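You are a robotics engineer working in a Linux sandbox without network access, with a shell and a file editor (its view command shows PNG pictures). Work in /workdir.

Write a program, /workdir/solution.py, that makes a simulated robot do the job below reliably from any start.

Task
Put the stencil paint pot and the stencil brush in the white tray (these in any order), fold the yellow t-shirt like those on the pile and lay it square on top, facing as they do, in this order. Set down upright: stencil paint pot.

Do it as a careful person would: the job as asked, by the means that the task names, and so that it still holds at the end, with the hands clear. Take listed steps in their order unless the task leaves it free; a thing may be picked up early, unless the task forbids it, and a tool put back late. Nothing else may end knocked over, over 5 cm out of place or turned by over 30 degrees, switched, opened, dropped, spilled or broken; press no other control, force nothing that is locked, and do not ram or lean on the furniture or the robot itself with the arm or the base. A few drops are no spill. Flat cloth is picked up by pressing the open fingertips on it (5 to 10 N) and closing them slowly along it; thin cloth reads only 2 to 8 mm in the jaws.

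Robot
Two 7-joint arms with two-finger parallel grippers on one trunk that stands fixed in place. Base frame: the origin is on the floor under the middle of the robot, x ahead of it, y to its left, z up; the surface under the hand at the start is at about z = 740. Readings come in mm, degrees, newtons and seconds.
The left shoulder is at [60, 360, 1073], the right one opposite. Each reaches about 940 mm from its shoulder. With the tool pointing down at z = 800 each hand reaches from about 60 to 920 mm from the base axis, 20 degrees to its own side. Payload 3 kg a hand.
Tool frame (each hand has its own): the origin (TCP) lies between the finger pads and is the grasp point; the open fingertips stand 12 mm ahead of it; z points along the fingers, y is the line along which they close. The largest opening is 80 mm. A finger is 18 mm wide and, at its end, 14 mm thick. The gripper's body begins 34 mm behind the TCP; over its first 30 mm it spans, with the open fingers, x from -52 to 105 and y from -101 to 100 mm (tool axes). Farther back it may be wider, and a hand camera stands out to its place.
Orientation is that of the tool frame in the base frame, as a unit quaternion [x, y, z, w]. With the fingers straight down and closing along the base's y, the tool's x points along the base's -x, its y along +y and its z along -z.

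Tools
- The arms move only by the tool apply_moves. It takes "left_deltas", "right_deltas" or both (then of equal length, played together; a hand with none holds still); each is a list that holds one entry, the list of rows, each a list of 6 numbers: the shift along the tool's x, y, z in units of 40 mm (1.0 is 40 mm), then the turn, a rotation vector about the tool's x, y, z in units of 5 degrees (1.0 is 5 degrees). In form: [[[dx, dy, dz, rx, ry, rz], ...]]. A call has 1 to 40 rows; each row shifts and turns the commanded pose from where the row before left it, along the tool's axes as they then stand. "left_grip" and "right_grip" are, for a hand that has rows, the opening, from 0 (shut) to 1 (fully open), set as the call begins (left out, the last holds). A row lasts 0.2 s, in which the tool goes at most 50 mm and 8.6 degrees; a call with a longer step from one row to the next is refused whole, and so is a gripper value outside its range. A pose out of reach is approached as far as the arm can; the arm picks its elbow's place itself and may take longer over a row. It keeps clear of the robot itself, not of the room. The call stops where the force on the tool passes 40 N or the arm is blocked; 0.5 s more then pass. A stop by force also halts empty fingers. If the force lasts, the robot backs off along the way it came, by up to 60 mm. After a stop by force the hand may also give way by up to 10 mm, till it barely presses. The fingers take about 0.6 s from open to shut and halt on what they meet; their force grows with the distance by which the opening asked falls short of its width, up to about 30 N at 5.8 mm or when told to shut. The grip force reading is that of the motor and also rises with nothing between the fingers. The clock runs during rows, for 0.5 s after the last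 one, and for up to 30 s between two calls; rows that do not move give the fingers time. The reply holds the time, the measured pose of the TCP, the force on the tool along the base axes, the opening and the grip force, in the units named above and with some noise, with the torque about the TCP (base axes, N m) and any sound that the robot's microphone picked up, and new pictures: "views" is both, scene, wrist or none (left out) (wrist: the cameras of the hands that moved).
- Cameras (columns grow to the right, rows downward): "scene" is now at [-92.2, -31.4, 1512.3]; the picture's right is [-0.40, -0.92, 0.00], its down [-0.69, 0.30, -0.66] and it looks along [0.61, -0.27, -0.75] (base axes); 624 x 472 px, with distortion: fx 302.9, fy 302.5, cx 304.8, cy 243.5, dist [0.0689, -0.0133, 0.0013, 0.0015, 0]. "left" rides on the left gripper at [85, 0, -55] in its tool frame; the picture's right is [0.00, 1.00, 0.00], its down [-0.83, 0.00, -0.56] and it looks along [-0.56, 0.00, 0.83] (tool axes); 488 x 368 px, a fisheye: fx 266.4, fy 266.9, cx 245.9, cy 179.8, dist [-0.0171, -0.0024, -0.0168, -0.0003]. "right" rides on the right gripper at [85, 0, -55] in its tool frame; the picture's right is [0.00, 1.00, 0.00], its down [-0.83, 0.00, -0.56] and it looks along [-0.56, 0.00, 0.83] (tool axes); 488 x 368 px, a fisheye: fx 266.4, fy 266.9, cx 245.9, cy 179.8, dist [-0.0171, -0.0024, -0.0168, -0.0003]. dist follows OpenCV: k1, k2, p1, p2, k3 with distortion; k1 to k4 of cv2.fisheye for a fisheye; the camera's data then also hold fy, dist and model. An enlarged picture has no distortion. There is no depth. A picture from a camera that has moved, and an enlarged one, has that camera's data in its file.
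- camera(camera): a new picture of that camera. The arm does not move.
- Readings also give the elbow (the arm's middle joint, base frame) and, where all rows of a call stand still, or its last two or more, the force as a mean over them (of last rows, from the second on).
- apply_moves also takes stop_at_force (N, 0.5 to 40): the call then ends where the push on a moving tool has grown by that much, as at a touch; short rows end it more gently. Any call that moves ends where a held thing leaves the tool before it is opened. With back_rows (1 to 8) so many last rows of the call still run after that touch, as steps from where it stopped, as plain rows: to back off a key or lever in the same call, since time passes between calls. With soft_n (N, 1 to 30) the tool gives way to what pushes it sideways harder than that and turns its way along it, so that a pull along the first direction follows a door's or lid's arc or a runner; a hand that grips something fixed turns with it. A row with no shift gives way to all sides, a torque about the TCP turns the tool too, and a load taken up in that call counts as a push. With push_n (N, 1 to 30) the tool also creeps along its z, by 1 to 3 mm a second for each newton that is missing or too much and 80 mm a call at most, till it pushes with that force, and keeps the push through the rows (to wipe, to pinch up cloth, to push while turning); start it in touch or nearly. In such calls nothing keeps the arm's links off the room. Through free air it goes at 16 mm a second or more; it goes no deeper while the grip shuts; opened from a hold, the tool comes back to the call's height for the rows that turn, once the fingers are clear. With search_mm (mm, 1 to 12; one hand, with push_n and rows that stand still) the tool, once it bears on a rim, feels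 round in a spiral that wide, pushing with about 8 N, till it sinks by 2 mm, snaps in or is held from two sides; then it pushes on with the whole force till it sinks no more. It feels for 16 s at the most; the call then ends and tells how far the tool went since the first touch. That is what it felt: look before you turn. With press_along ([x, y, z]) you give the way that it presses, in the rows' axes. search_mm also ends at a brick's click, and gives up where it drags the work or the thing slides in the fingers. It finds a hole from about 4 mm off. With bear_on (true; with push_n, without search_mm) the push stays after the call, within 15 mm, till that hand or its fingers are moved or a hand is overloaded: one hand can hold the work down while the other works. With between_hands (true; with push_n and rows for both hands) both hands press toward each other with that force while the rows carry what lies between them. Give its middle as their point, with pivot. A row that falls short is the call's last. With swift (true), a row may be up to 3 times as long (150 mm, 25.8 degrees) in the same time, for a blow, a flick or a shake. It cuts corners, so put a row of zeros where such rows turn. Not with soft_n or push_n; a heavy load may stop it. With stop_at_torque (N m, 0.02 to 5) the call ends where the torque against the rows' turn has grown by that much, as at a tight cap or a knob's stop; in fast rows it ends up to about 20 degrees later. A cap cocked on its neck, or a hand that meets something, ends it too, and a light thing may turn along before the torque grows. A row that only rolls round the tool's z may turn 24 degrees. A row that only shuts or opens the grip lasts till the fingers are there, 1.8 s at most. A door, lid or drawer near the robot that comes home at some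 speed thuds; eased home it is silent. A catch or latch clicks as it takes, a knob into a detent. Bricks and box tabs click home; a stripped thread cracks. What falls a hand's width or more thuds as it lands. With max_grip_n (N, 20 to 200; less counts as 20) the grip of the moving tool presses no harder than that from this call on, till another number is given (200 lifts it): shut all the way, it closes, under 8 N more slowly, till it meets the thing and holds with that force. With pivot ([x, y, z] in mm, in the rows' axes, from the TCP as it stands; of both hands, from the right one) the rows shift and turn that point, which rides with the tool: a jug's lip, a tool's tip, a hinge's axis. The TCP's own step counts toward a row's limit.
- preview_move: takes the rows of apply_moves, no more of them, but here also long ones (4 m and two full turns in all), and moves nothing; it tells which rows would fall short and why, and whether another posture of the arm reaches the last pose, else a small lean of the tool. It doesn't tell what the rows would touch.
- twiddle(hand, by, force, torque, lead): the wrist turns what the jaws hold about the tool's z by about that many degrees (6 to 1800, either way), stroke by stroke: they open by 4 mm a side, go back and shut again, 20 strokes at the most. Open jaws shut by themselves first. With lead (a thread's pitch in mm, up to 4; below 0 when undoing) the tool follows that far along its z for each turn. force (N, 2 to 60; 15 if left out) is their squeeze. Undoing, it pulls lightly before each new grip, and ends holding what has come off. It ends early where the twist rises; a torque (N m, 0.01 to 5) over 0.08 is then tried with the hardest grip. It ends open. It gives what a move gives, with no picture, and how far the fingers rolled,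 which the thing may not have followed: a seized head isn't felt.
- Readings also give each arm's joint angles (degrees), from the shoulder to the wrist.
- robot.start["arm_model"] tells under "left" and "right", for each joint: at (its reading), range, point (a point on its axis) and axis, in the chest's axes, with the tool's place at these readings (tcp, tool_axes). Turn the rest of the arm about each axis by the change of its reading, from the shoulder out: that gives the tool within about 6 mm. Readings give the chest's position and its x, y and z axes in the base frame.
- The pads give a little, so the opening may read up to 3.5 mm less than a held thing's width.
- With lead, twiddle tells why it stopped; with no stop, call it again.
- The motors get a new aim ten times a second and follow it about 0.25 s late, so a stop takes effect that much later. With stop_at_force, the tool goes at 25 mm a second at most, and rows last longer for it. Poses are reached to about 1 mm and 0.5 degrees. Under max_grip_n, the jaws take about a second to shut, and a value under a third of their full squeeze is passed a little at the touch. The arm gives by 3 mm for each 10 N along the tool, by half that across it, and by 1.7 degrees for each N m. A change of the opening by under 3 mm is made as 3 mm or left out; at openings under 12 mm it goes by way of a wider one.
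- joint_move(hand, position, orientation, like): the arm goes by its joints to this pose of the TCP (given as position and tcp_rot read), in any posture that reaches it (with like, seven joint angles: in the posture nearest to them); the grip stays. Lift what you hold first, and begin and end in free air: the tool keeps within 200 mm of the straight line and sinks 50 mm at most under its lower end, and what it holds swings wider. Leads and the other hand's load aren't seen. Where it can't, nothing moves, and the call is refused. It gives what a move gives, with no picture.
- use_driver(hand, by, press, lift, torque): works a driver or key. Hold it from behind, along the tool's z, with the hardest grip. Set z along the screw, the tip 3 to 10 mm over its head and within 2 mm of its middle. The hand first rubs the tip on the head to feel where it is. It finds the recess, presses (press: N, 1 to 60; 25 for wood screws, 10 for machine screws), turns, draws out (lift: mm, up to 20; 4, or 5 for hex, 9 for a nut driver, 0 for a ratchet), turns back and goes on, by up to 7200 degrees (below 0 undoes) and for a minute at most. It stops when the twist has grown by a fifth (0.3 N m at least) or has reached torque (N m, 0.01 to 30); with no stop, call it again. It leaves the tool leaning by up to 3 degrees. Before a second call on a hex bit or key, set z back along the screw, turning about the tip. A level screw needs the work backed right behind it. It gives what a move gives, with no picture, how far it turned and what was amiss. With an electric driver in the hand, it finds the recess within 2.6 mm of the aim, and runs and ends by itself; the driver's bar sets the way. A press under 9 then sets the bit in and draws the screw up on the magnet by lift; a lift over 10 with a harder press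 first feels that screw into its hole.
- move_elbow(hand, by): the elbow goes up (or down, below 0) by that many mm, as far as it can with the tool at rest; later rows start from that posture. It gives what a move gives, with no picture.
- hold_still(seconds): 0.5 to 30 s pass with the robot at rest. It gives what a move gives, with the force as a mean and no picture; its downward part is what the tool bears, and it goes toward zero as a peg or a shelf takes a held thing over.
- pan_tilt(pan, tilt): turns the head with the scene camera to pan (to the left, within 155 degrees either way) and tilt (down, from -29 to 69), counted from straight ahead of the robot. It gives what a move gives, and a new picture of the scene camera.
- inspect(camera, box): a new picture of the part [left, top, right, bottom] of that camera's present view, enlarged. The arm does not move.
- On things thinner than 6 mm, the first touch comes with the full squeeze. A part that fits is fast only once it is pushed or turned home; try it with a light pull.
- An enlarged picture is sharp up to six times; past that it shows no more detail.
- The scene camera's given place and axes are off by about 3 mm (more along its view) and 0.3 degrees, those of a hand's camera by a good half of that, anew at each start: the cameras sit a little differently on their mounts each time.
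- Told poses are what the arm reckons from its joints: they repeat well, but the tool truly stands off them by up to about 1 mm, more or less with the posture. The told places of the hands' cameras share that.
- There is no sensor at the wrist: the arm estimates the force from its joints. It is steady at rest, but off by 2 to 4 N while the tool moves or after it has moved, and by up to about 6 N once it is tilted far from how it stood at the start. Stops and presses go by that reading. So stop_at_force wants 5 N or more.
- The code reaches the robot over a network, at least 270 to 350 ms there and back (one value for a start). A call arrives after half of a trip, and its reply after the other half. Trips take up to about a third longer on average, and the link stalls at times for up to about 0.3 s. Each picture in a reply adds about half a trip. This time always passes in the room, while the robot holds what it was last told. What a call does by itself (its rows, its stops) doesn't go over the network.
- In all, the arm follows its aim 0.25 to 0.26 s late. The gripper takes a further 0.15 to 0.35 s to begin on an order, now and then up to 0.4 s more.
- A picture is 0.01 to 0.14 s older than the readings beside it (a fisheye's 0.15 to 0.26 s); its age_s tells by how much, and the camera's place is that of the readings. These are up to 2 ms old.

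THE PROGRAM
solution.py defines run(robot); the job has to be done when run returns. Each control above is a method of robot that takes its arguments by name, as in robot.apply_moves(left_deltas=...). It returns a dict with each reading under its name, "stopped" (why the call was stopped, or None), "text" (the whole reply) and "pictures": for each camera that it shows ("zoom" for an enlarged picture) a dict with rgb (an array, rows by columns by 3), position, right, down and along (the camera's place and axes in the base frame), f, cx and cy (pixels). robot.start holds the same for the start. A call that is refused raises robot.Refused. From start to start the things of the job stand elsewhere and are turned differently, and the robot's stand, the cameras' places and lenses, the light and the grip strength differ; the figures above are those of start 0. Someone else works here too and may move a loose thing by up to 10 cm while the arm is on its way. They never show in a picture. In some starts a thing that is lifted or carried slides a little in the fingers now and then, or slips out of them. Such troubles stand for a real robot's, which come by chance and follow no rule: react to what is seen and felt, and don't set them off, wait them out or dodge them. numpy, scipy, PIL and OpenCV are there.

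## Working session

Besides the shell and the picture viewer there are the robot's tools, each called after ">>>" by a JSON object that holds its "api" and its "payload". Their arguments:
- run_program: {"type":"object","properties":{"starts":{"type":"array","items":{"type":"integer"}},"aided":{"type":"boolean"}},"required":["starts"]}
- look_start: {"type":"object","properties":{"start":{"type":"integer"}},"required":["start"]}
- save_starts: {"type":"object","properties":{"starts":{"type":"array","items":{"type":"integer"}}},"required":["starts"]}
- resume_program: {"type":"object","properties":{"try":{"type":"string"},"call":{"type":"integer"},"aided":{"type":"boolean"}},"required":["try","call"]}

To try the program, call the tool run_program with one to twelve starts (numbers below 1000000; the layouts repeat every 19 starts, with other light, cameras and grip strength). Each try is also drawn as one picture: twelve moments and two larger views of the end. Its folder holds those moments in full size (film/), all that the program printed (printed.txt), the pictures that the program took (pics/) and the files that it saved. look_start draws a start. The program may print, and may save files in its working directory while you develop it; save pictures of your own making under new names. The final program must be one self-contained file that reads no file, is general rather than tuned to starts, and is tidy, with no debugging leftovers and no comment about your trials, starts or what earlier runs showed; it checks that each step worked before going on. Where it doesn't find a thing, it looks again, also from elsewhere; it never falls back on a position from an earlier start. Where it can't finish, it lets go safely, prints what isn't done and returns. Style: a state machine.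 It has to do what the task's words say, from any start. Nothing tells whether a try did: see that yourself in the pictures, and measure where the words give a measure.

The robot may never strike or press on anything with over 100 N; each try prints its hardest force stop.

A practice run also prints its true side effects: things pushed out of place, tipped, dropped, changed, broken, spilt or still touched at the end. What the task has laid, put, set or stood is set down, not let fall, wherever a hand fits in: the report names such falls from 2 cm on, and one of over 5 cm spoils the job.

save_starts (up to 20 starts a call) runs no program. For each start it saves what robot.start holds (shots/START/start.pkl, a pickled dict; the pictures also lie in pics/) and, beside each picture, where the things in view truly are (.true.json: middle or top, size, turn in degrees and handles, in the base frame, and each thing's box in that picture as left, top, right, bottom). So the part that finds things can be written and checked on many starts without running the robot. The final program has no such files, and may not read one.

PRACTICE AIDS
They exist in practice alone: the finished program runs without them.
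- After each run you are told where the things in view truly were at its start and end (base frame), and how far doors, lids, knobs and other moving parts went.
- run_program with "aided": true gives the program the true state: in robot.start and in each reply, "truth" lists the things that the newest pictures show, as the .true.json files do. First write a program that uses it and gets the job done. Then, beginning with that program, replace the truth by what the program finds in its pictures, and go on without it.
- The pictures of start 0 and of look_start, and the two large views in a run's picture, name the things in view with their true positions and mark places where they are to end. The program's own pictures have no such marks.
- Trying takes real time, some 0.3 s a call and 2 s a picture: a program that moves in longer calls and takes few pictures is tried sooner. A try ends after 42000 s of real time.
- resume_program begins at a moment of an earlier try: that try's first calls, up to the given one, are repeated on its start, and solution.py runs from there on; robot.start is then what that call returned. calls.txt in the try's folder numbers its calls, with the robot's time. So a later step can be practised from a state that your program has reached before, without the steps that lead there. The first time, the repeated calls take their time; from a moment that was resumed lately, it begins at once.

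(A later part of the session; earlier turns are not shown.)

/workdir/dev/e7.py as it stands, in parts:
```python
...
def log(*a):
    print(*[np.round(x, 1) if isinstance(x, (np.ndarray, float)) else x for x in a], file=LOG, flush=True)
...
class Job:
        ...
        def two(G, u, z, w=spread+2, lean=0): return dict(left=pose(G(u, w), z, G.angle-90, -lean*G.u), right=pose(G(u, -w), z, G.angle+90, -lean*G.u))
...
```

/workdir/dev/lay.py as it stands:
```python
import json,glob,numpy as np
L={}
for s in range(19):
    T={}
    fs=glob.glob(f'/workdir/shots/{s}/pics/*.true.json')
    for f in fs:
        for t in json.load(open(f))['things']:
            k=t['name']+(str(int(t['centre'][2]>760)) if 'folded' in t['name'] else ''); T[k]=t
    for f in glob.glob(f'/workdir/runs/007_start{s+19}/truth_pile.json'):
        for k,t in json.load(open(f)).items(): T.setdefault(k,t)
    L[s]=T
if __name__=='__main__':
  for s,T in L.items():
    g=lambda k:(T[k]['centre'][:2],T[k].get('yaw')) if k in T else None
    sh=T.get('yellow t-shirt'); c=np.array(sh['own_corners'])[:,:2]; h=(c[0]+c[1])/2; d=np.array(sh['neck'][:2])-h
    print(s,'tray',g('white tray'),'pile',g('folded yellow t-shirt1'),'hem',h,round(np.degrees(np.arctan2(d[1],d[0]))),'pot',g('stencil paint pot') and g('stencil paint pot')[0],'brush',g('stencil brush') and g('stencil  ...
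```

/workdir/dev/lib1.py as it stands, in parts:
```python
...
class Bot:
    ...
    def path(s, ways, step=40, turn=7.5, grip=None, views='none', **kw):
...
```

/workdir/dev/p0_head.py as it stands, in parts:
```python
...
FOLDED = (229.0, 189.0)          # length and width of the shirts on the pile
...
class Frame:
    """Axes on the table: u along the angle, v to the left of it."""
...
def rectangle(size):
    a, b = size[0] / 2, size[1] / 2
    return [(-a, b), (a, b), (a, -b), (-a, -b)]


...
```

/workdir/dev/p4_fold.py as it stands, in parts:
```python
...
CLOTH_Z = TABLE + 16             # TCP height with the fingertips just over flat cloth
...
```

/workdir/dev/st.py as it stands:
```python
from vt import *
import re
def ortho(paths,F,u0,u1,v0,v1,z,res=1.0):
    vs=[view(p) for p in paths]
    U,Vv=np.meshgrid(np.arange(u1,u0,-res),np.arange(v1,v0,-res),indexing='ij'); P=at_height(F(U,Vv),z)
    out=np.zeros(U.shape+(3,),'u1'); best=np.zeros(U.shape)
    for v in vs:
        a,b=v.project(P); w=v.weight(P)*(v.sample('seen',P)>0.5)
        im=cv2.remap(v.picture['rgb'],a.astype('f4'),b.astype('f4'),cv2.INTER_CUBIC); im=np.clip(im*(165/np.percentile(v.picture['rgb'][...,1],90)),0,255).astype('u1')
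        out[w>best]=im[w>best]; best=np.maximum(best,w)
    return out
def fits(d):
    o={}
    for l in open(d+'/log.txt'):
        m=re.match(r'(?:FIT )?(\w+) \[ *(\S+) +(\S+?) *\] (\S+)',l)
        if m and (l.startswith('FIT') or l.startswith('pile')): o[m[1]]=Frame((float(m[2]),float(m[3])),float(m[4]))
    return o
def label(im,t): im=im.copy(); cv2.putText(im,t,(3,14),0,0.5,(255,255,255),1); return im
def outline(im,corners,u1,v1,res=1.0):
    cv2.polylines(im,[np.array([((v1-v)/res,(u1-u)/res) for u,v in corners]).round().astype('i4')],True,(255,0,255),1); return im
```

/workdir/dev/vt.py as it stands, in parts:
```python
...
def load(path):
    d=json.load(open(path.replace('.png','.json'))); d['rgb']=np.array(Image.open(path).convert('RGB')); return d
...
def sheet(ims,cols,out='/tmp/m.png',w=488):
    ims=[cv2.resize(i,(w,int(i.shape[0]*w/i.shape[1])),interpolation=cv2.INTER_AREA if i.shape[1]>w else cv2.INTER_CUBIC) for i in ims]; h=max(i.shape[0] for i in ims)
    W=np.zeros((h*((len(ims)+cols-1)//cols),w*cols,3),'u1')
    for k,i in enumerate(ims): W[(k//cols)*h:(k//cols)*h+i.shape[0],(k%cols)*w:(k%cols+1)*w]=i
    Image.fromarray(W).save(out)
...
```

>>> {"api": "run_program", "payload": {"starts": [38,41,44,54,43,50,51,52,53,55,47,42], "aided": true}}

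```text
start 38: the program ran to its end; ended at 7 s after 3 calls; force stops 0; side effects: none; picture: runs/012_start38/film.png
truly, at the start (base frame, mm): stencil paint pot middle [577.0, 27.0, 766.0], turned 112.0 degrees; white tray inside top [755.0, 33.0, 744.0], turned -117.0 degrees; stencil brush middle [429.0, -153.0, 782.0], turned -145.0 degrees; yellow t-shirt middle [659.0, -396.0, 742.0], its own corners (two of the hem, then the upper outer ends) [[423.0, -236.0, 742.0], [432.0, -569.0, 742.0], [781.0, -645.0, 743.0], [767.0, -140.0, 743.0]], the middle of its top edge [862.0, -390.0, 742.0], 100% lying open; white tray middle [755.0, 33.0, 760.0], turned -117.0 degrees
truly, at the end (base frame, mm): stencil paint pot middle [577.0, 27.0, 766.0], turned 112.0 degrees; white tray inside top [755.0, 33.0, 744.0], turned -117.0 degrees; stencil brush middle [429.0, -153.0, 782.0], turned -145.0 degrees; yellow t-shirt middle [659.0, -396.0, 742.0], its own corners (two of the hem, then the upper outer ends) [[423.0, -236.0, 742.0], [432.0, -569.0, 742.0], [781.0, -645.0, 743.0], [767.0, -140.0, 743.0]], the middle of its top edge [862.0, -390.0, 742.0], 100% lying open; white tray middle [755.0, 33.0, 760.0], turned -117.0 degrees
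ERROR KeyError('folded yellow t-shirt1')

start 41: the program ran to its end; ended at 6 s after 3 calls; force stops 0; side effects: none; picture: runs/012_start41/film.png
truly, at the start (base frame, mm): stencil paint pot middle [471.0, 50.0, 766.0], turned -8.0 degrees; white tray inside top [819.0, 114.0, 744.0], turned -71.0 degrees; stencil brush middle [609.0, 90.0, 782.0], turned -15.0 degrees; yellow t-shirt middle [678.0, -316.0, 742.0], its own corners (two of the hem, then the upper outer ends) [[430.0, -176.0, 742.0], [466.0, -507.0, 742.0], [820.0, -554.0, 743.0], [764.0, -53.0, 743.0]], the middle of its top edge [880.0, -294.0, 742.0], 100% lying open; white tray middle [819.0, 114.0, 760.0], turned -71.0 degrees
truly, at the end (base frame, mm): stencil paint pot middle [471.0, 50.0, 766.0], turned -8.0 degrees; white tray inside top [819.0, 114.0, 744.0], turned -71.0 degrees; stencil brush middle [609.0, 90.0, 782.0], turned -15.0 degrees; yellow t-shirt middle [678.0, -316.0, 742.0], its own corners (two of the hem, then the upper outer ends) [[430.0, -176.0, 742.0], [466.0, -507.0, 742.0], [820.0, -554.0, 743.0], [764.0, -53.0, 743.0]], the middle of its top edge [880.0, -294.0, 742.0], 100% lying open
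ERROR KeyError('folded yellow t-shirt1')

start 44: the program ran to its end; ended at 7 s after 3 calls; force stops 0; side effects: none; picture: runs/012_start44/film.png
truly, at the start (base frame, mm): stencil paint pot middle [473.0, 173.0, 766.0], turned -66.0 degrees; white tray inside top [731.0, 85.0, 744.0], turned -172.0 degrees; stencil brush middle [592.0, 1.0, 782.0], turned 94.0 degrees; yellow t-shirt middle [687.0, -309.0, 742.0], its own corners (two of the hem, then the upper outer ends) [[444.0, -161.0, 742.0], [469.0, -493.0, 742.0], [821.0, -552.0, 743.0], [783.0, -49.0, 743.0]], the middle of its top edge [890.0, -294.0, 742.0], 100% lying open; white tray middle [731.0, 85.0, 760.0], turned -172.0 degrees
truly, at the end (base frame, mm): stencil paint pot middle [473.0, 173.0, 766.0], turned -66.0 degrees; white tray inside top [731.0, 85.0, 744.0], turned -172.0 degrees; stencil brush middle [592.0, 1.0, 782.0], turned 94.0 degrees; yellow t-shirt middle [687.0, -309.0, 742.0], its own corners (two of the hem, then the upper outer ends) [[444.0, -161.0, 742.0], [469.0, -493.0, 742.0], [821.0, -552.0, 743.0], [783.0, -49.0, 743.0]], the middle of its top edge [890.0, -294.0, 742.0], 100% lying open; white tray middle [731.0, 85.0, 760.0], turned -172.0 degrees
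ERROR KeyError('folded yellow t-shirt1')

start 54: the program ran to its end; ended at 153 s after 66 calls; force stops 0; side effects: none; picture: runs/012_start54/film.png
truly, at the start (base frame, mm): stencil paint pot middle [534.0, -41.0, 766.0], turned -77.0 degrees; white tray inside top [646.0, 127.0, 744.0], turned -155.0 degrees; stencil brush middle [706.0, -57.0, 782.0], turned -21.0 degrees; yellow t-shirt middle [753.0, -383.0, 742.0], its own corners (two of the hem, then the upper outer ends) [[507.0, -239.0, 742.0], [538.0, -567.0, 741.0], [891.0, -624.0, 743.0], [844.0, -122.0, 743.0]], the middle of its top edge [955.0, -365.0, 742.0], 100% lying open; white tray middle [646.0, 127.0, 760.0], turned -155.0 degrees
truly, at the end (base frame, mm): stencil paint pot middle [616.0, 113.0, 770.0], turned -76.0 degrees; white tray inside top [646.0, 127.0, 744.0], turned -155.0 degrees; stencil brush middle [680.0, 142.0, 786.0], turned -21.0 degrees; yellow t-shirt middle [596.0, -633.0, 789.0], its own corners (two of the hem, then the upper outer ends) [[705.0, -570.0, 743.0], [653.0, -732.0, 795.0], [601.0, -608.0, 801.0], [636.0, -532.0, 741.0]], the middle of its top edge [692.0, -629.0, 783.0], 30% lying open; folded yellow t-shirt middle [618.0, -662.0, 771.0], turned -105.0 degrees; folded yellow t-shirt middle [627.0, -661.0, 750.0], turned -107.0 degrees; white tray middle [646.0, 127.0, 760.0], turned -155.0 degrees

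start 43: the program ran to its end; ended at 160 s after 66 calls; force stops 0; side effects: none; picture: runs/012_start43/film.png
truly, at the start (base frame, mm): stencil paint pot middle [559.0, 21.0, 766.0], turned 111.0 degrees; white tray inside top [725.0, 159.0, 744.0], turned -73.0 degrees; stencil brush middle [583.0, 368.0, 782.0], turned -22.0 degrees; yellow t-shirt middle [788.0, -217.0, 742.0], its own corners (two of the hem, then the upper outer ends) [[534.0, -88.0, 742.0], [585.0, -417.0, 742.0], [940.0, -449.0, 743.0], [862.0, 49.0, 743.0]], the middle of its top edge [989.0, -186.0, 742.0], 100% lying open; white tray middle [725.0, 159.0, 760.0], turned -73.0 degrees; folded yellow t-shirt middle [624.0, -537.0, 771.0], turned -100.0 degrees; folded yellow t-shirt middle [634.0, -540.0, 750.0], turned -103.0 degrees
truly, at the end (base frame, mm): stencil paint pot middle [735.0, 127.0, 770.0], turned 111.0 degrees; white tray inside top [725.0, 159.0, 744.0], turned -73.0 degrees; stencil brush middle [713.0, 195.0, 786.0], turned -22.0 degrees; yellow t-shirt middle [627.0, -508.0, 789.0], its own corners (two of the hem, then the upper outer ends) [[745.0, -471.0, 769.0], [664.0, -598.0, 783.0], [643.0, -485.0, 803.0], [704.0, -420.0, 741.0]], the middle of its top edge [729.0, -556.0, 783.0], 32% lying open; folded yellow t-shirt middle [624.0, -537.0, 771.0], turned -100.0 degrees; folded yellow t-shirt middle [634.0, -540.0, 750.0], turned -103.0 degrees; white tray middle [725.0, 159.0, 760.0], turned -73.0 degrees

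start 50: the program ran to its end; ended at 171 s after 66 calls; force stops 0; side effects: none; picture: runs/012_start50/film.png
truly, at the start (base frame, mm): stencil paint pot middle [455.0, 146.0, 766.0], turned 61.0 degrees; white tray inside top [719.0, 194.0, 744.0], turned -69.0 degrees; stencil brush middle [702.0, 20.0, 782.0], turned -135.0 degrees; yellow t-shirt middle [748.0, -288.0, 742.0], its own corners (two of the hem, then the upper outer ends) [[504.0, -142.0, 742.0], [532.0, -474.0, 742.0], [884.0, -530.0, 743.0], [841.0, -27.0, 743.0]], the middle of its top edge [950.0, -271.0, 742.0], 100% lying open; white tray middle [719.0, 194.0, 760.0], turned -69.0 degrees
truly, at the end (base frame, mm): stencil paint pot middle [733.0, 163.0, 770.0], turned 61.0 degrees; white tray inside top [719.0, 194.0, 744.0], turned -69.0 degrees; stencil brush middle [705.0, 229.0, 786.0], turned -135.0 degrees; yellow t-shirt middle [699.0, -640.0, 792.0], its own corners (two of the hem, then the upper outer ends) [[787.0, -557.0, 761.0], [747.0, -655.0, 783.0], [691.0, -608.0, 807.0], [721.0, -519.0, 741.0]], the middle of its top edge [809.0, -648.0, 788.0], 31% lying open; folded yellow t-shirt middle [708.0, -666.0, 771.0], turned -77.0 degrees; folded yellow t-shirt middle [718.0, -654.0, 750.0], turned -79.0 degrees; white tray middle [719.0, 194.0, 760.0], turned -69.0 degrees

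start 51: the program ran to its end; ended at 153 s after 66 calls; force stops 0; side effects: none; picture: runs/012_start51/film.png
truly, at the start (base frame, mm): stencil paint pot middle [520.0, 82.0, 766.0], turned -129.0 degrees; white tray inside top [683.0, 113.0, 744.0], turned -79.0 degrees; stencil brush middle [620.0, 295.0, 782.0], turned -145.0 degrees; yellow t-shirt middle [681.0, -292.0, 742.0], its own corners (two of the hem, then the upper outer ends) [[444.0, -133.0, 742.0], [455.0, -466.0, 742.0], [804.0, -540.0, 743.0], [787.0, -36.0, 743.0]], the middle of its top edge [884.0, -285.0, 742.0], 100% lying open; white tray middle [683.0, 113.0, 760.0], turned -79.0 degrees
truly, at the end (base frame, mm): stencil paint pot middle [691.0, 78.0, 770.0], turned -128.0 degrees; white tray inside top [683.0, 113.0, 744.0], turned -79.0 degrees; stencil brush middle [676.0, 152.0, 786.0], turned -145.0 degrees; yellow t-shirt middle [620.0, -698.0, 790.0], its own corners (two of the hem, then the upper outer ends) [[741.0, -653.0, 750.0], [646.0, -752.0, 783.0], [629.0, -671.0, 800.0], [699.0, -583.0, 741.0]], the middle of its top edge [703.0, -791.0, 779.0], 32% lying open; folded yellow t-shirt middle [607.0, -716.0, 771.0], turned -113.0 degrees; folded yellow t-shirt middle [616.0, -711.0, 750.0], turned -116.0 degrees; white tray middle [683.0, 113.0, 760.0], turned -79.0 degrees

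start 52: the program ran to its end; ended at 164 s after 67 calls; force stops 0; side effects: none; picture: runs/012_start52/film.png
truly, at the start (base frame, mm): stencil paint pot middle [637.0, -23.0, 766.0], turned 65.0 degrees; white tray inside top [681.0, 295.0, 744.0], turned -145.0 degrees; stencil brush middle [486.0, -1.0, 782.0], turned 99.0 degrees; yellow t-shirt middle [672.0, -275.0, 742.0], its own corners (two of the hem, then the upper outer ends) [[417.0, -148.0, 742.0], [470.0, -476.0, 742.0], [826.0, -505.0, 743.0], [745.0, -7.0, 743.0]], the middle of its top edge [872.0, -242.0, 742.0], 100% lying open; white tray middle [681.0, 295.0, 760.0], turned -145.0 degrees; folded yellow t-shirt middle [534.0, -635.0, 771.0], turned -62.0 degrees; folded yellow t-shirt middle [541.0, -631.0, 750.0], turned -65.0 degrees
truly, at the end (base frame, mm): stencil paint pot middle [654.0, 277.0, 770.0], turned 65.0 degrees; white tray inside top [681.0, 295.0, 744.0], turned -145.0 degrees; stencil brush middle [713.0, 315.0, 786.0], turned 99.0 degrees; yellow t-shirt middle [507.0, -612.0, 788.0], its own corners (two of the hem, then the upper outer ends) [[538.0, -521.0, 751.0], [547.0, -623.0, 783.0], [497.0, -586.0, 802.0], [503.0, -437.0, 741.0]], the middle of its top edge [632.0, -600.0, 786.0], 35% lying open; folded yellow t-shirt middle [534.0, -635.0, 771.0], turned -62.0 degrees; folded yellow t-shirt middle [541.0, -631.0, 750.0], turned -65.0 degrees; white tray middle [681.0, 295.0, 760.0], turned -145.0 degrees

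start 53: the program ran to its end; ended at 154 s after 66 calls; force stops 0; side effects: none; picture: runs/012_start53/film.png
truly, at the start (base frame, mm): stencil paint pot middle [534.0, 64.0, 766.0], turned -176.0 degrees; white tray inside top [826.0, 153.0, 744.0], turned -79.0 degrees; stencil brush middle [494.0, 182.0, 782.0], turned -126.0 degrees; yellow t-shirt middle [729.0, -266.0, 742.0], its own corners (two of the hem, then the upper outer ends) [[520.0, -72.0, 742.0], [479.0, -402.0, 742.0], [812.0, -530.0, 743.0], [874.0, -29.0, 743.0]], the middle of its top edge [931.0, -290.0, 742.0], 100% lying open; white tray middle [826.0, 153.0, 760.0], turned -79.0 degrees
truly, at the end (base frame, mm): stencil paint pot middle [836.0, 121.0, 770.0], turned -176.0 degrees; white tray inside top [826.0, 153.0, 744.0], turned -79.0 degrees; stencil brush middle [819.0, 191.0, 786.0], turned -126.0 degrees; yellow t-shirt middle [674.0, -667.0, 798.0], its own corners (two of the hem, then the upper outer ends) [[773.0, -555.0, 780.0], [766.0, -701.0, 800.0], [678.0, -634.0, 801.0], [690.0, -541.0, 742.0]], the middle of its top edge [710.0, -597.0, 800.0], 24% lying open; folded yellow t-shirt middle [689.0, -690.0, 771.0], turned -73.0 degrees; folded yellow t-shirt middle [698.0, -679.0, 750.0], turned -76.0 degrees

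start 55: the program ran to its end; ended at 156 s after 65 calls; force stops 0; side effects: none; picture: runs/012_start55/film.png
truly, at the start (base frame, mm): stencil paint pot middle [592.0, 118.0, 766.0], turned -104.0 degrees; white tray inside top [744.0, 296.0, 744.0], turned 160.0 degrees; stencil brush middle [514.0, 212.0, 782.0], turned -119.0 degrees; yellow t-shirt middle [681.0, -260.0, 742.0], its own corners (two of the hem, then the upper outer ends) [[433.0, -120.0, 742.0], [469.0, -451.0, 742.0], [823.0, -498.0, 743.0], [767.0, 3.0, 743.0]], the middle of its top edge [883.0, -238.0, 742.0], 100% lying open; white tray middle [744.0, 296.0, 760.0], turned 160.0 degrees
truly, at the end (base frame, mm): stencil paint pot middle [776.0, 284.0, 770.0], turned -104.0 degrees; white tray inside top [744.0, 296.0, 744.0], turned 160.0 degrees; stencil brush middle [708.0, 310.0, 786.0], turned -119.0 degrees; yellow t-shirt middle [659.0, -629.0, 792.0], its own corners (two of the hem, then the upper outer ends) [[729.0, -514.0, 750.0], [743.0, -659.0, 790.0], [637.0, -604.0, 803.0], [679.0, -526.0, 742.0]], the middle of its top edge [747.0, -582.0, 783.0], 27% lying open; folded yellow t-shirt middle [684.0, -656.0, 771.0], turned -72.0 degrees; folded yellow t-shirt middle [693.0, -646.0, 750.0], turned -75.0 degrees; white tray middle [744.0, 296.0, 760.0], turned 160.0 degrees

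start 47: the program ran to its end; ended at 155 s after 67 calls; force stops 0; side effects: none; picture: runs/012_start47/film.png
truly, at the start (base frame, mm): stencil paint pot middle [481.0, 235.0, 766.0], turned -61.0 degrees; white tray inside top [711.0, 219.0, 744.0], turned -81.0 degrees; stencil brush middle [418.0, 282.0, 782.0], turned -26.0 degrees; yellow t-shirt middle [649.0, -182.0, 742.0], its own corners (two of the hem, then the upper outer ends) [[415.0, -19.0, 742.0], [420.0, -351.0, 742.0], [767.0, -432.0, 743.0], [759.0, 72.0, 743.0]], the middle of its top edge [852.0, -179.0, 742.0], 100% lying open; white tray middle [711.0, 219.0, 760.0], turned -81.0 degrees
truly, at the end (base frame, mm): stencil paint pot middle [717.0, 187.0, 770.0], turned -61.0 degrees; white tray inside top [711.0, 219.0, 744.0], turned -81.0 degrees; stencil brush middle [706.0, 258.0, 786.0], turned -27.0 degrees; yellow t-shirt middle [693.0, -659.0, 793.0], its own corners (two of the hem, then the upper outer ends) [[739.0, -544.0, 776.0], [767.0, -681.0, 784.0], [682.0, -620.0, 811.0], [667.0, -514.0, 741.0]], the middle of its top edge [797.0, -633.0, 783.0], 33% lying open; folded yellow t-shirt middle [693.0, -669.0, 771.0], turned -56.0 degrees; folded yellow t-shirt middle [697.0, -664.0, 750.0], turned -58.0 degrees; white tray middle [711.0, 219.0, 760.0], turned -81.0 degrees

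start 42: the program ran to its end; ended at 159 s after 67 calls; force stops 0; side effects: none; picture: runs/012_start42/film.png
truly, at the start (base frame, mm): stencil paint pot middle [642.0, 60.0, 766.0], turned -145.0 degrees; white tray inside top [805.0, 196.0, 744.0], turned -98.0 degrees; stencil brush middle [578.0, 274.0, 782.0], turned -46.0 degrees; yellow t-shirt middle [657.0, -246.0, 742.0], its own corners (two of the hem, then the upper outer ends) [[425.0, -80.0, 742.0], [426.0, -413.0, 742.0], [772.0, -498.0, 743.0], [771.0, 7.0, 743.0]], the middle of its top edge [860.0, -245.0, 742.0], 100% lying open; white tray middle [805.0, 196.0, 760.0], turned -98.0 degrees
truly, at the end (base frame, mm): stencil paint pot middle [801.0, 162.0, 770.0], turned -145.0 degrees; white tray inside top [805.0, 196.0, 744.0], turned -98.0 degrees; stencil brush middle [810.0, 235.0, 786.0], turned -45.0 degrees; yellow t-shirt middle [685.0, -701.0, 794.0], its own corners (two of the hem, then the upper outer ends) [[773.0, -580.0, 770.0], [747.0, -716.0, 786.0], [675.0, -664.0, 787.0], [695.0, -546.0, 743.0]], the middle of its top edge [740.0, -638.0, 815.0], 26% lying open; folded yellow t-shirt middle [690.0, -726.0, 771.0], turned -63.0 degrees; folded yellow t-shirt middle [697.0, -721.0, 750.0], turned -66.0 degrees
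```

```bash
cd /workdir; ls runs/012_start54/pics | tr '\n' ' '; cat > dev/t8.py <<'EOF'
from st import *
ims=[]
for s in sys.argv[2:]:
    d=f'/workdir/runs/{sys.argv[1]}_start{s}'; Z=sorted(glob.glob(d+'/pics/*_zoom.png')); R=sorted(glob.glob(d+'/pics/*_right.png')); f=fits(d)
    for z in Z[-5:]: ims.append(label(cv2.resize(load(z)['rgb'],(280,280),interpolation=cv2.INTER_AREA),s))
    ims.append(outline(ortho([R[-2]],f['pile'],-180,180,-180,180,795,1.0),rectangle(FOLDED),180,180))
sheet(ims,6,w=280)
EOF
cd dev; python3 t8.py 012 54 43 50 51 55
```

```text
000_left.json 000_left.png 000_right.json 000_right.png 000_scene.json 000_scene.png 001_scene.json 001_scene.png 002_scene.json 002_scene.png 003_left.json 003_left.png 003_right.json 003_right.png 003_scene.json 003_scene.png 004_left.json 004_left.png 010_left.json 010_left.png 010_scene.json 010_scene.png 011_left.json 011_left.png 017_left.json 017_left.png 017_scene.json 017_scene.png 023_left.json 023_left.png 023_right.json 023_right.png 023_scene.json 023_scene.png 024_left.json 024_left.png 024_right.json 024_right.png 030_scene.json 030_scene.png 034_left.json 034_left.png 034_right.json 034_right.png 034_scene.json 034_scene.png 039_left.json 039_left.png 039_right.json 039_right.png 039_scene.json 039_scene.png 040_left.json 040_left.png 040_right.json 040_right.png 044_left.json 044_left.png 044_right.json 044_right.png 044_scene.json 044_scene.png 049_left.json 049_left.png 049_right.json 049_right.png 049_scene.json 049_scene.png 050_left.json 050_left.png 050_right.json 050_right.png 050_scene.json 050_scene.png 054_left.json 054_left.png 054_right.json 054_right.png 054_scene.json 054_scene.png 059_right.json 059_right.png 060_scene.json 060_scene.png 061_zoom.json 061_zoom.png 062_scene.json 062_scene.png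 063_right.json 063_right.png 064_scene.json 064_scene.png 065_zoom.json 065_zoom.png 066_right.json 066_right.png 067_scene.json 067_scene.png 068_zoom.json 068_zoom.png 069_right.json 069_right.png 070_scene.json 070_scene.png 071_zoom.json 071_zoom.png 074_right.json 074_right.png 075_right.json 075_right.png 077_scene.json 077_scene.png 078_zoom.json 078_zoom.png 
```

View /tmp/m.png

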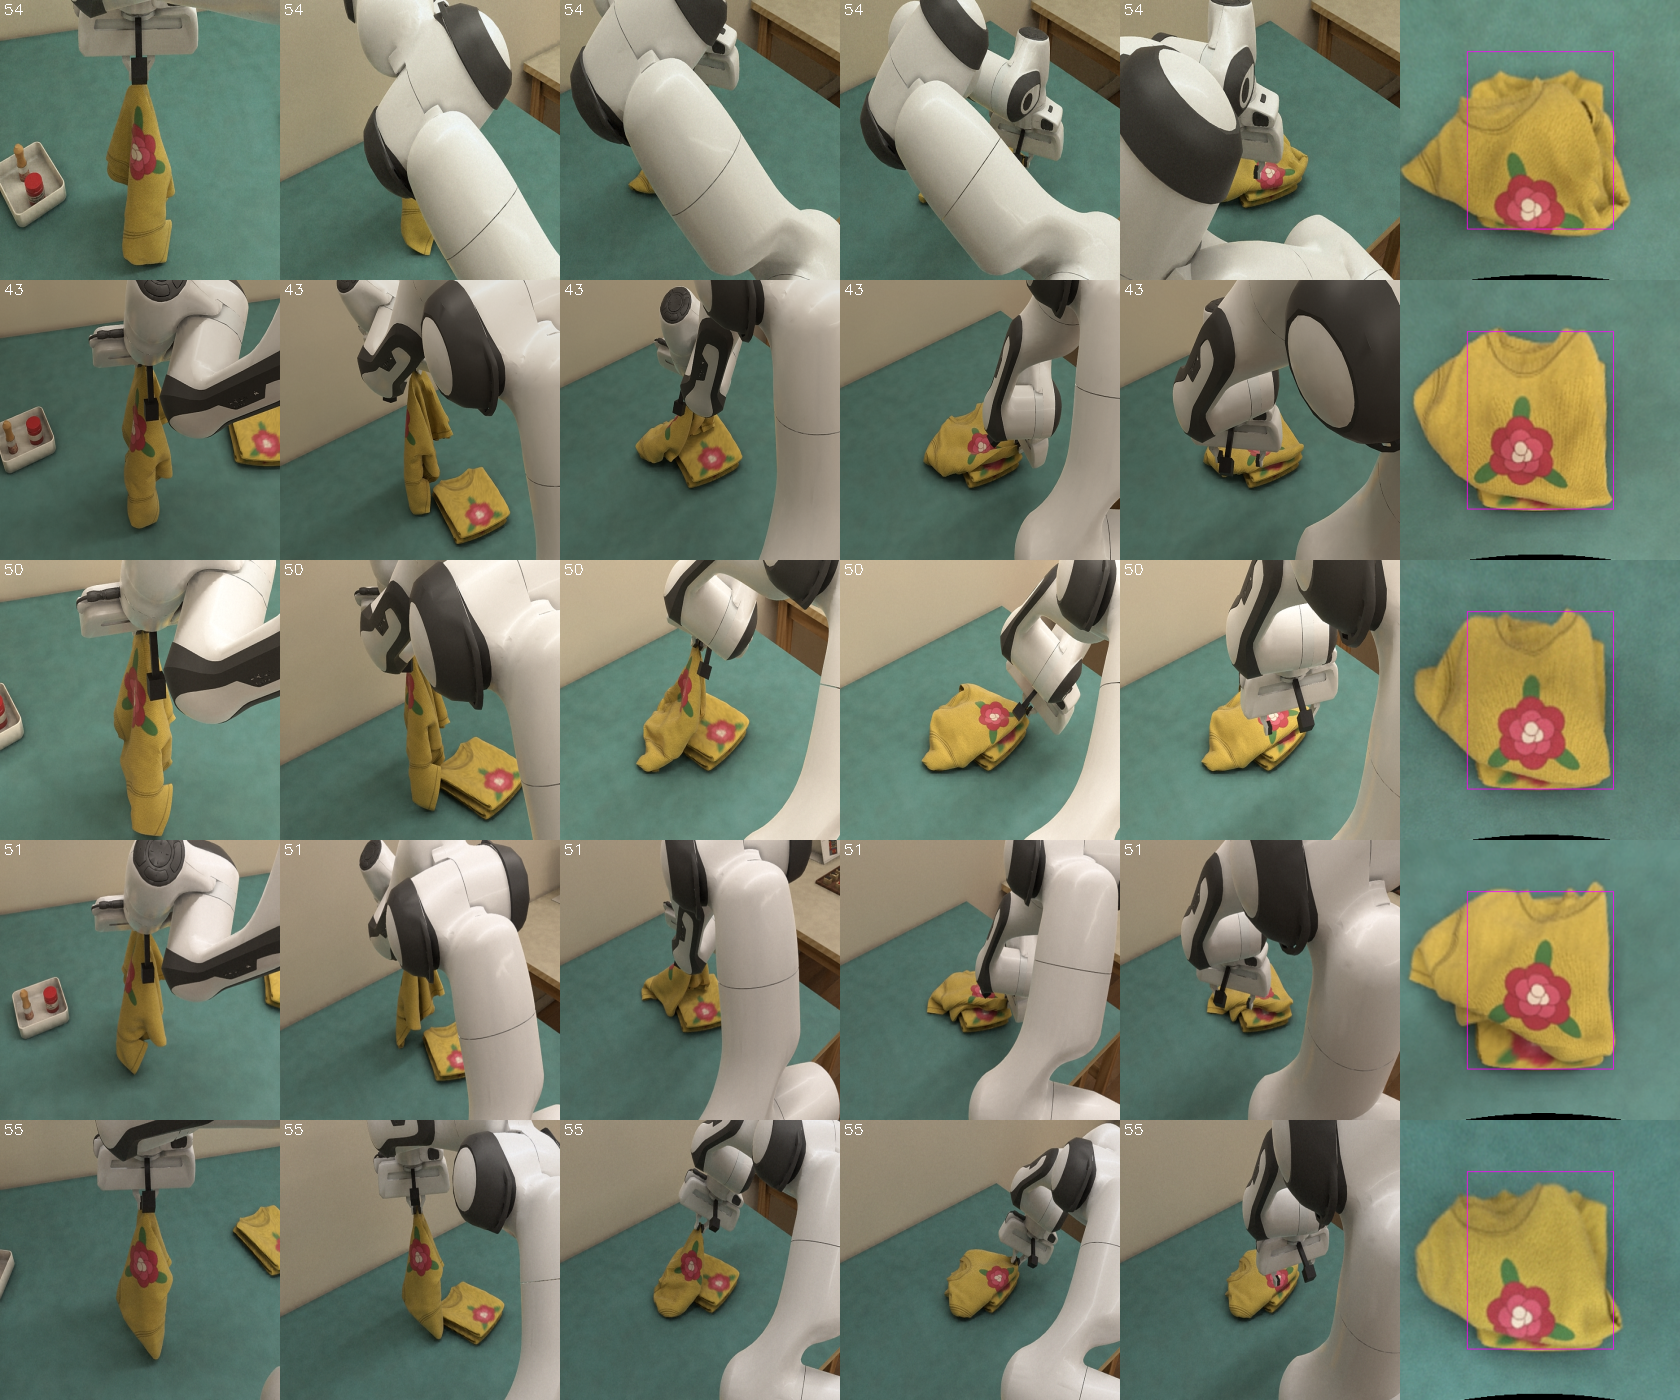

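```bash
cd /workdir/dev; cat > t9.py <<'EOF'
from st import *
rows=[]
for s in sys.argv[2:]:
    d=f'/workdir/runs/{sys.argv[1]}_start{s}'; f=fits(d); R=sorted(glob.glob(d+'/pics/*_right.png')); two=lambda p:[p,p.replace('right','left')]
    T=open(d+'/log.txt').read(); vb=re.search('variant B (.*)',T)[1]; vh=re.search('variant hem (.*)',T)[1]
    b=ortho(two(R[-10]),f['B'],-20,480,-120,120,747,1.6)
    c=ortho([R[-7]],f['package'],-156,156,-130,130,754,1.0)
    h=min(x.shape[0] for x in (b,c)); rows.append(np.hstack([label(b[:h],s+' '+vb),label(c[:h],vh)]))
sheet(rows,3,w=int(rows[0].shape[1]*1.25))
EOF
python3 t9.py 012 54 43 50 51 52 53 55 47 42; cd ..; for s in 54 43 50 51 52 53 55 47 42; do echo $s $(grep -h "^FIT [ABp]\|^drag" runs/012_start$s/log.txt | sed 's/FIT \(\w*\) \[[^]]*\] [-0-9.]*/\1/') $(grep "^pinched" runs/012_start$s/log.txt | grep -o "gap [0-9.]*" | cut -c5-) $(grep -c NOTE runs/012_start$s/log.txt); done; grep -h NOTE runs/012_*/log.txt | cut -c1-200 | sort | uniq -c | head
```

```text
54 A [103.5 87.1] agree 0.92 B [220.9 179.6 -4. ] agree 1.00 drag [-127.7 15.2] -2.6 package [216.3 213.6] agree 0.91 5.0 4.0 0.0 2.2 3.4 3.1 40.3 6.5 0
43 A [91. 74.5] agree 0.98 B [191.2 182.8 -0.8] agree 0.91 drag [-128.6 9.8] -1.6 package [217. 200.1] agree 0.95 3.4 3.9 2.2 2.2 3.4 3.4 16.2 5.9 0
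50 A [90. 82.] agree 0.95 B [186.1 179.8 3.1] agree 0.93 drag [-128.9 6.3] -0.8 package [216. 190.5] agree 0.97 5.7 4.2 2.1 2.3 2.9 3.2 27.9 4.6 0
51 A [93.8 79.6] agree 0.89 B [186.3 183.2 4.9] agree 0.92 drag [-122.9 17.9] -3.5 package [218.1 192.2] agree 0.99 4.6 3.8 2.4 2.4 3.4 3.1 40.3 6.7 0
52 A [95.7 80.9] agree 0.93 B [185.6 184.9 4.3] agree 0.90 drag [-114.3 21.8] -3.4 package [217.6 188.8] agree 1.00 3.4 4.7 2.2 1.9 2.5 2.5 16.4 5.6 0
53 A [92.7 80.9] agree 0.89 B [180.1 181.2 5. ] agree 0.92 drag [-109.8 11.7] -2.0 package [219.1 190.8] agree 0.97 3.2 3.8 2.8 2.3 2.9 2.6 27.8 3.1 0
55 A [91.8 86.5] agree 0.91 B [186.3 190.3 3.3] agree 0.93 drag [-118.4 18.7] -3.0 package [218.4 192.6] agree 0.92 5.1 3.4 2.1 1.9 2.9 2.5 39.7 4.9 0
47 A [92.2 89.1] agree 0.97 B [189.8 176.3 2.4] agree 0.99 drag [-1.149e+02 1.000e-01] -0.7 package [218.6 190.1] agree 0.99 3.7 3.4 2.5 2.5 2.8 2.8 15.8 6.8 0
42 A [88.6 88. ] agree 0.98 B [187.7 179.9 6.2] agree 0.98 drag [-126.5 0.4] -0.6 package [216.8 189.4] agree 0.99 3.7 4.8 2.2 2.2 3.0 3.0 28.1 3.7 0
```

View /tmp/m.png

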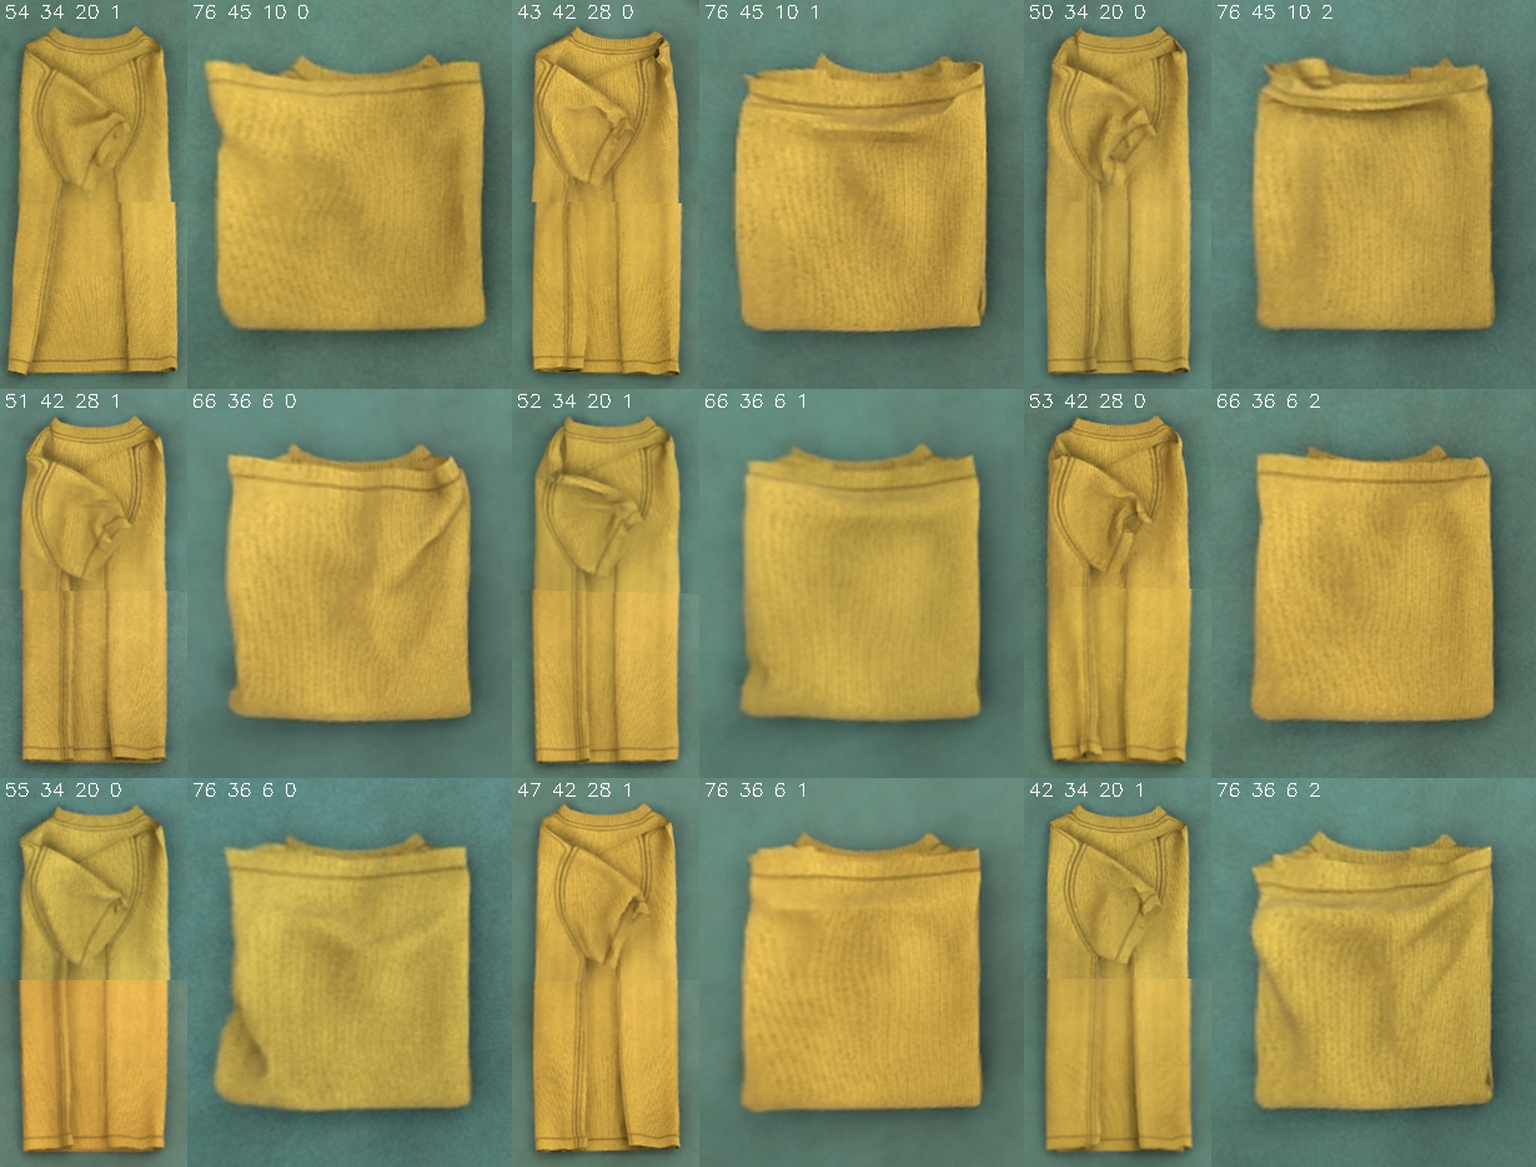

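```bash
cd /workdir
ls runs/007_start19 runs/007_start19/pics | tr '\n' ' '; cat dev/e4.py | cut -c1-220; cat dev/t5.py; python3 -c "
import json;d=json.load(open('runs/007_start19/truth_pile.json'))
for k,v in d.items(): print(k,v)" | cut -c1-400
```

```text
runs/007_start19: calls.txt film film.png pics printed.txt solution.py truth_pan.json truth_pile.json truth_pot_above.json truth_pot_at.json truth_pot_done.json truth_pot_lift.json truth_pot_near.json truth_pot_over.json truth_start.json truth_survey.json truth_tray.json truth_ush_above.json truth_ush_at.json truth_ush_done.json truth_ush_lift.json truth_ush_near.json truth_ush_over.json  runs/007_start19/pics: 000_left.json 000_left.png 000_right.json 000_right.png 000_scene.json 000_scene.png 001_scene.json 001_scene.png 002_left.json 002_left.png 002_right.json 002_right.png 002_scene.json 002_scene.png 003_left.json 003_left.png 003_right.json 003_right.png 004_right.json 004_right.png 007_left.json 007_left.png 009_left.json 009_left.png 010_left.json 010_left.png 013_left.json 013_left.png 014_left.json 014_left.png 019_left.json 019_left.png 020_left.json 020_left.png 022_left.json 022_left.png 023_left.json 023_left.png 026_left.json 026_left.png 027_left.json 027_left.png 032_left.json 032_left.png import json
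def run(robot):
    b = Bot(robot); T = {}
    def note(tag):
        for t in b.last.get('truth', []):
            k = t['name'] + (str(int(t['centre'][2] > 760)) if 'folded' in t['name'] else '')
            if k in T and 'centre' in t and np.linalg.norm(V(*t['centre'])-V(*T[k]['centre'])) > 3: print(tag, 'moved', k, T[k]['centre'], t['centre'], t.get('tilt'))
            T[k] = t
        json.dump(T, open(f'truth_{tag}.json', 'w'))
    note('start')
    b.upd(robot.pan_tilt(pan=-12, tilt=48)); note('pan')
    b.go(left=P((540, 210), 1100, 0), right=P((600, -480), 1100, 0), views='both'); note('survey')
    c = V(*T['white tray']['centre'][:2]); ax = dirv(T['white tray']['yaw'])
    b.go(left=P(c-V(30, 0), 930, 0), right=P((640, -640), 1000, 0), views='wrist'); note('tray')
    p = V(*T['folded yellow t-shirt1']['centre'][:2])
    b.go(right=P(p+V(20,0)-V(40,-20)*(np.linalg.norm(p-SHOULDER['right'])>720), 980, 0), views='wrist'); note('pile')
    b.go(right=P((520, -560), 1080, 0))
    c = V(*T['white tray']['centre'][:2]); ax = dirv(T['white tray']['yaw'])
    if not -120 < ang(ax) <= 60: ax = -ax
    rad = (c-SHOULDER['left'])/np.linalg.norm(c-SHOULDER['left']); c = c-15*rad
    for n, z, spot in (('stencil brush', 808, c+38*ax), ('stencil paint pot', 782, c-34*ax)):
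        yaw = ang(ax)-180 if False else 0
        if n != 'stencil brush': yaw = ang(ax)
        if n != 'stencil brush' and yaw < 0: spot = spot
        p = V(*T[n]['centre'][:2])
        b.go(left=P(p, 900, yaw), grip=80, views='wrist'); note(n[-3:]+'_above')
        p = V(*T[n]['centre'][:2])
        b.go(left=P(p, z+45, yaw), views='wrist'); note(n[-3:]+'_near')
        p = V(*T[n]['centre'][:2])
        b.go(left=[P(p, z+45, yaw), P(p, z, yaw)], views='wrist'); note(n[-3:]+'_at')
        b.still(['left'], 1, grip=0); b.show('grip '+n, ['left'])
        b.go(left=[P(p, z+70, yaw)], views='wrist'); note(n[-3:]+'_lift'); b.show('lift', ['left'])
        b.go(left=[P(spot, z+70, yaw)], views='wrist'); note(n[-3:]+'_over'); b.show('over', ['left'])
        b.go(left=[P(spot, z+14, yaw)])
        b.go(left=[P(spot, z-4, yaw)], step=4, stop_at_force=5); b.show('set', ['left'])
        b.still(['left'], 1, grip=55)
        b.go(left=P(spot, 930, yaw), views='wrist'); note(n[-3:]+'_done')
        if n == 'stencil brush' and ang(ax) > 75: pass
from vt import *
exec(open('/workdir/dev/p4_fold.py').read())
from lay import L
import pickle
class R: start=pickle.load(open('/workdir/shots/0/start.pkl','rb'))
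a=Arms(R)
for s,T in L.items():
    t=T['white tray']; tray=Frame(t['centre'][:2],t['yaw']); p=T.get('folded yellow t-shirt1'); pile=Frame(p['centre'][:2],p['yaw']+90) if p else Frame((650,-720),0)
    ax = tray.u if tray.u @ heading(70) > 0 else -tray.u; c = tray.origin
    t0=time.time(); pl=plan_slide(a,tframe(T['yellow t-shirt']),pile,tray); G=plan_lay(a,pile,tray,[(c+38*ax,14),(c-34*ax,21)],255)
    print(s,pl and [x.round() for x in pl],G.origin,G.angle,'%.1f'%(time.time()-t0))
stencil paint pot {'name': 'stencil paint pot', 'centre': [577.0, 28.0, 766.0], 'size': [42.0, 42.0, 52.0], 'yaw': 112.0, 'tilt': 0, 'foot_top_z': [740.0, 792.0]}
white tray inside {'name': 'white tray inside', 'top': [755.0, 34.0, 744.0], 'size': [136.0, 116.0], 'yaw': -117.0}
stencil brush {'name': 'stencil brush', 'centre': [429.0, -153.0, 782.0], 'size': [27.0, 27.0, 84.0], 'yaw': -145.0, 'tilt': 0, 'foot_top_z': [740.0, 824.0]}
yellow t-shirt {'name': 'yellow t-shirt', 'centre': [660.0, -396.0, 742.0], 'corners': [[423.0, -236.0, 742.0], [433.0, -569.0, 742.0], [781.0, -645.0, 743.0], [767.0, -140.0, 743.0]], 'top_z': 748.0, 'own_corners': [[423.0, -236.0, 742.0], [433.0, -569.0, 742.0], [781.0, -645.0, 743.0], [767.0, -140.0, 743.0]], 'lies_open': 1.0, 'neck': [862.0, -390.0, 742.0]}
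white tray {'name': 'white tray', 'centre': [755.0, 34.0, 760.0], 'size': [150.0, 130.0, 40.0], 'yaw': -117.0, 'tilt': 0, 'foot_top_z': [740.0, 780.0]}
folded yellow t-shirt1 {'name': 'folded yellow t-shirt', 'centre': [572.0, -803.0, 771.0], 'size': [189.0, 229.0, 21.0], 'yaw': -112.0, 'tilt': 0, 'foot_top_z': [761.0, 782.0]}
folded yellow t-shirt0 {'name': 'folded yellow t-shirt', 'centre': [581.0, -799.0, 750.0], 'size': [189.0, 229.0, 21.0], 'yaw': -115.0, 'tilt': 0, 'foot_top_z': [738.0, 762.0]}
```

```bash
cd /workdir/dev; cat > /tmp/a.py <<'EOF'
import sys; sys.path.insert(0,'/workdir/dev')
from st import *
ims=[]
for s in (19,20,22,24,27,29):
    d=f'/workdir/runs/007_start{s}'; t=json.load(open(d+'/truth_pile.json'))['folded yellow t-shirt1']; Q=Frame(t['centre'][:2],t['yaw']+90)
    p=d+'/pics/004_right.png'
    ims.append(outline(ortho([p],Q,-150,150,-130,130,781,0.8),np.array(rectangle(FOLDED))/0.8,150/0.8,130/0.8))
d='/workdir/runs/012_start43'; p=sorted(glob.glob(d+'/pics/*_right.png'))[0]
t=json.load(open('/workdir/shots/5/pics/000_right.true.json'))['things']; 
sheet(ims,6,w=325)
EOF
python3 /tmp/a.py
```

```text
(no output)
```

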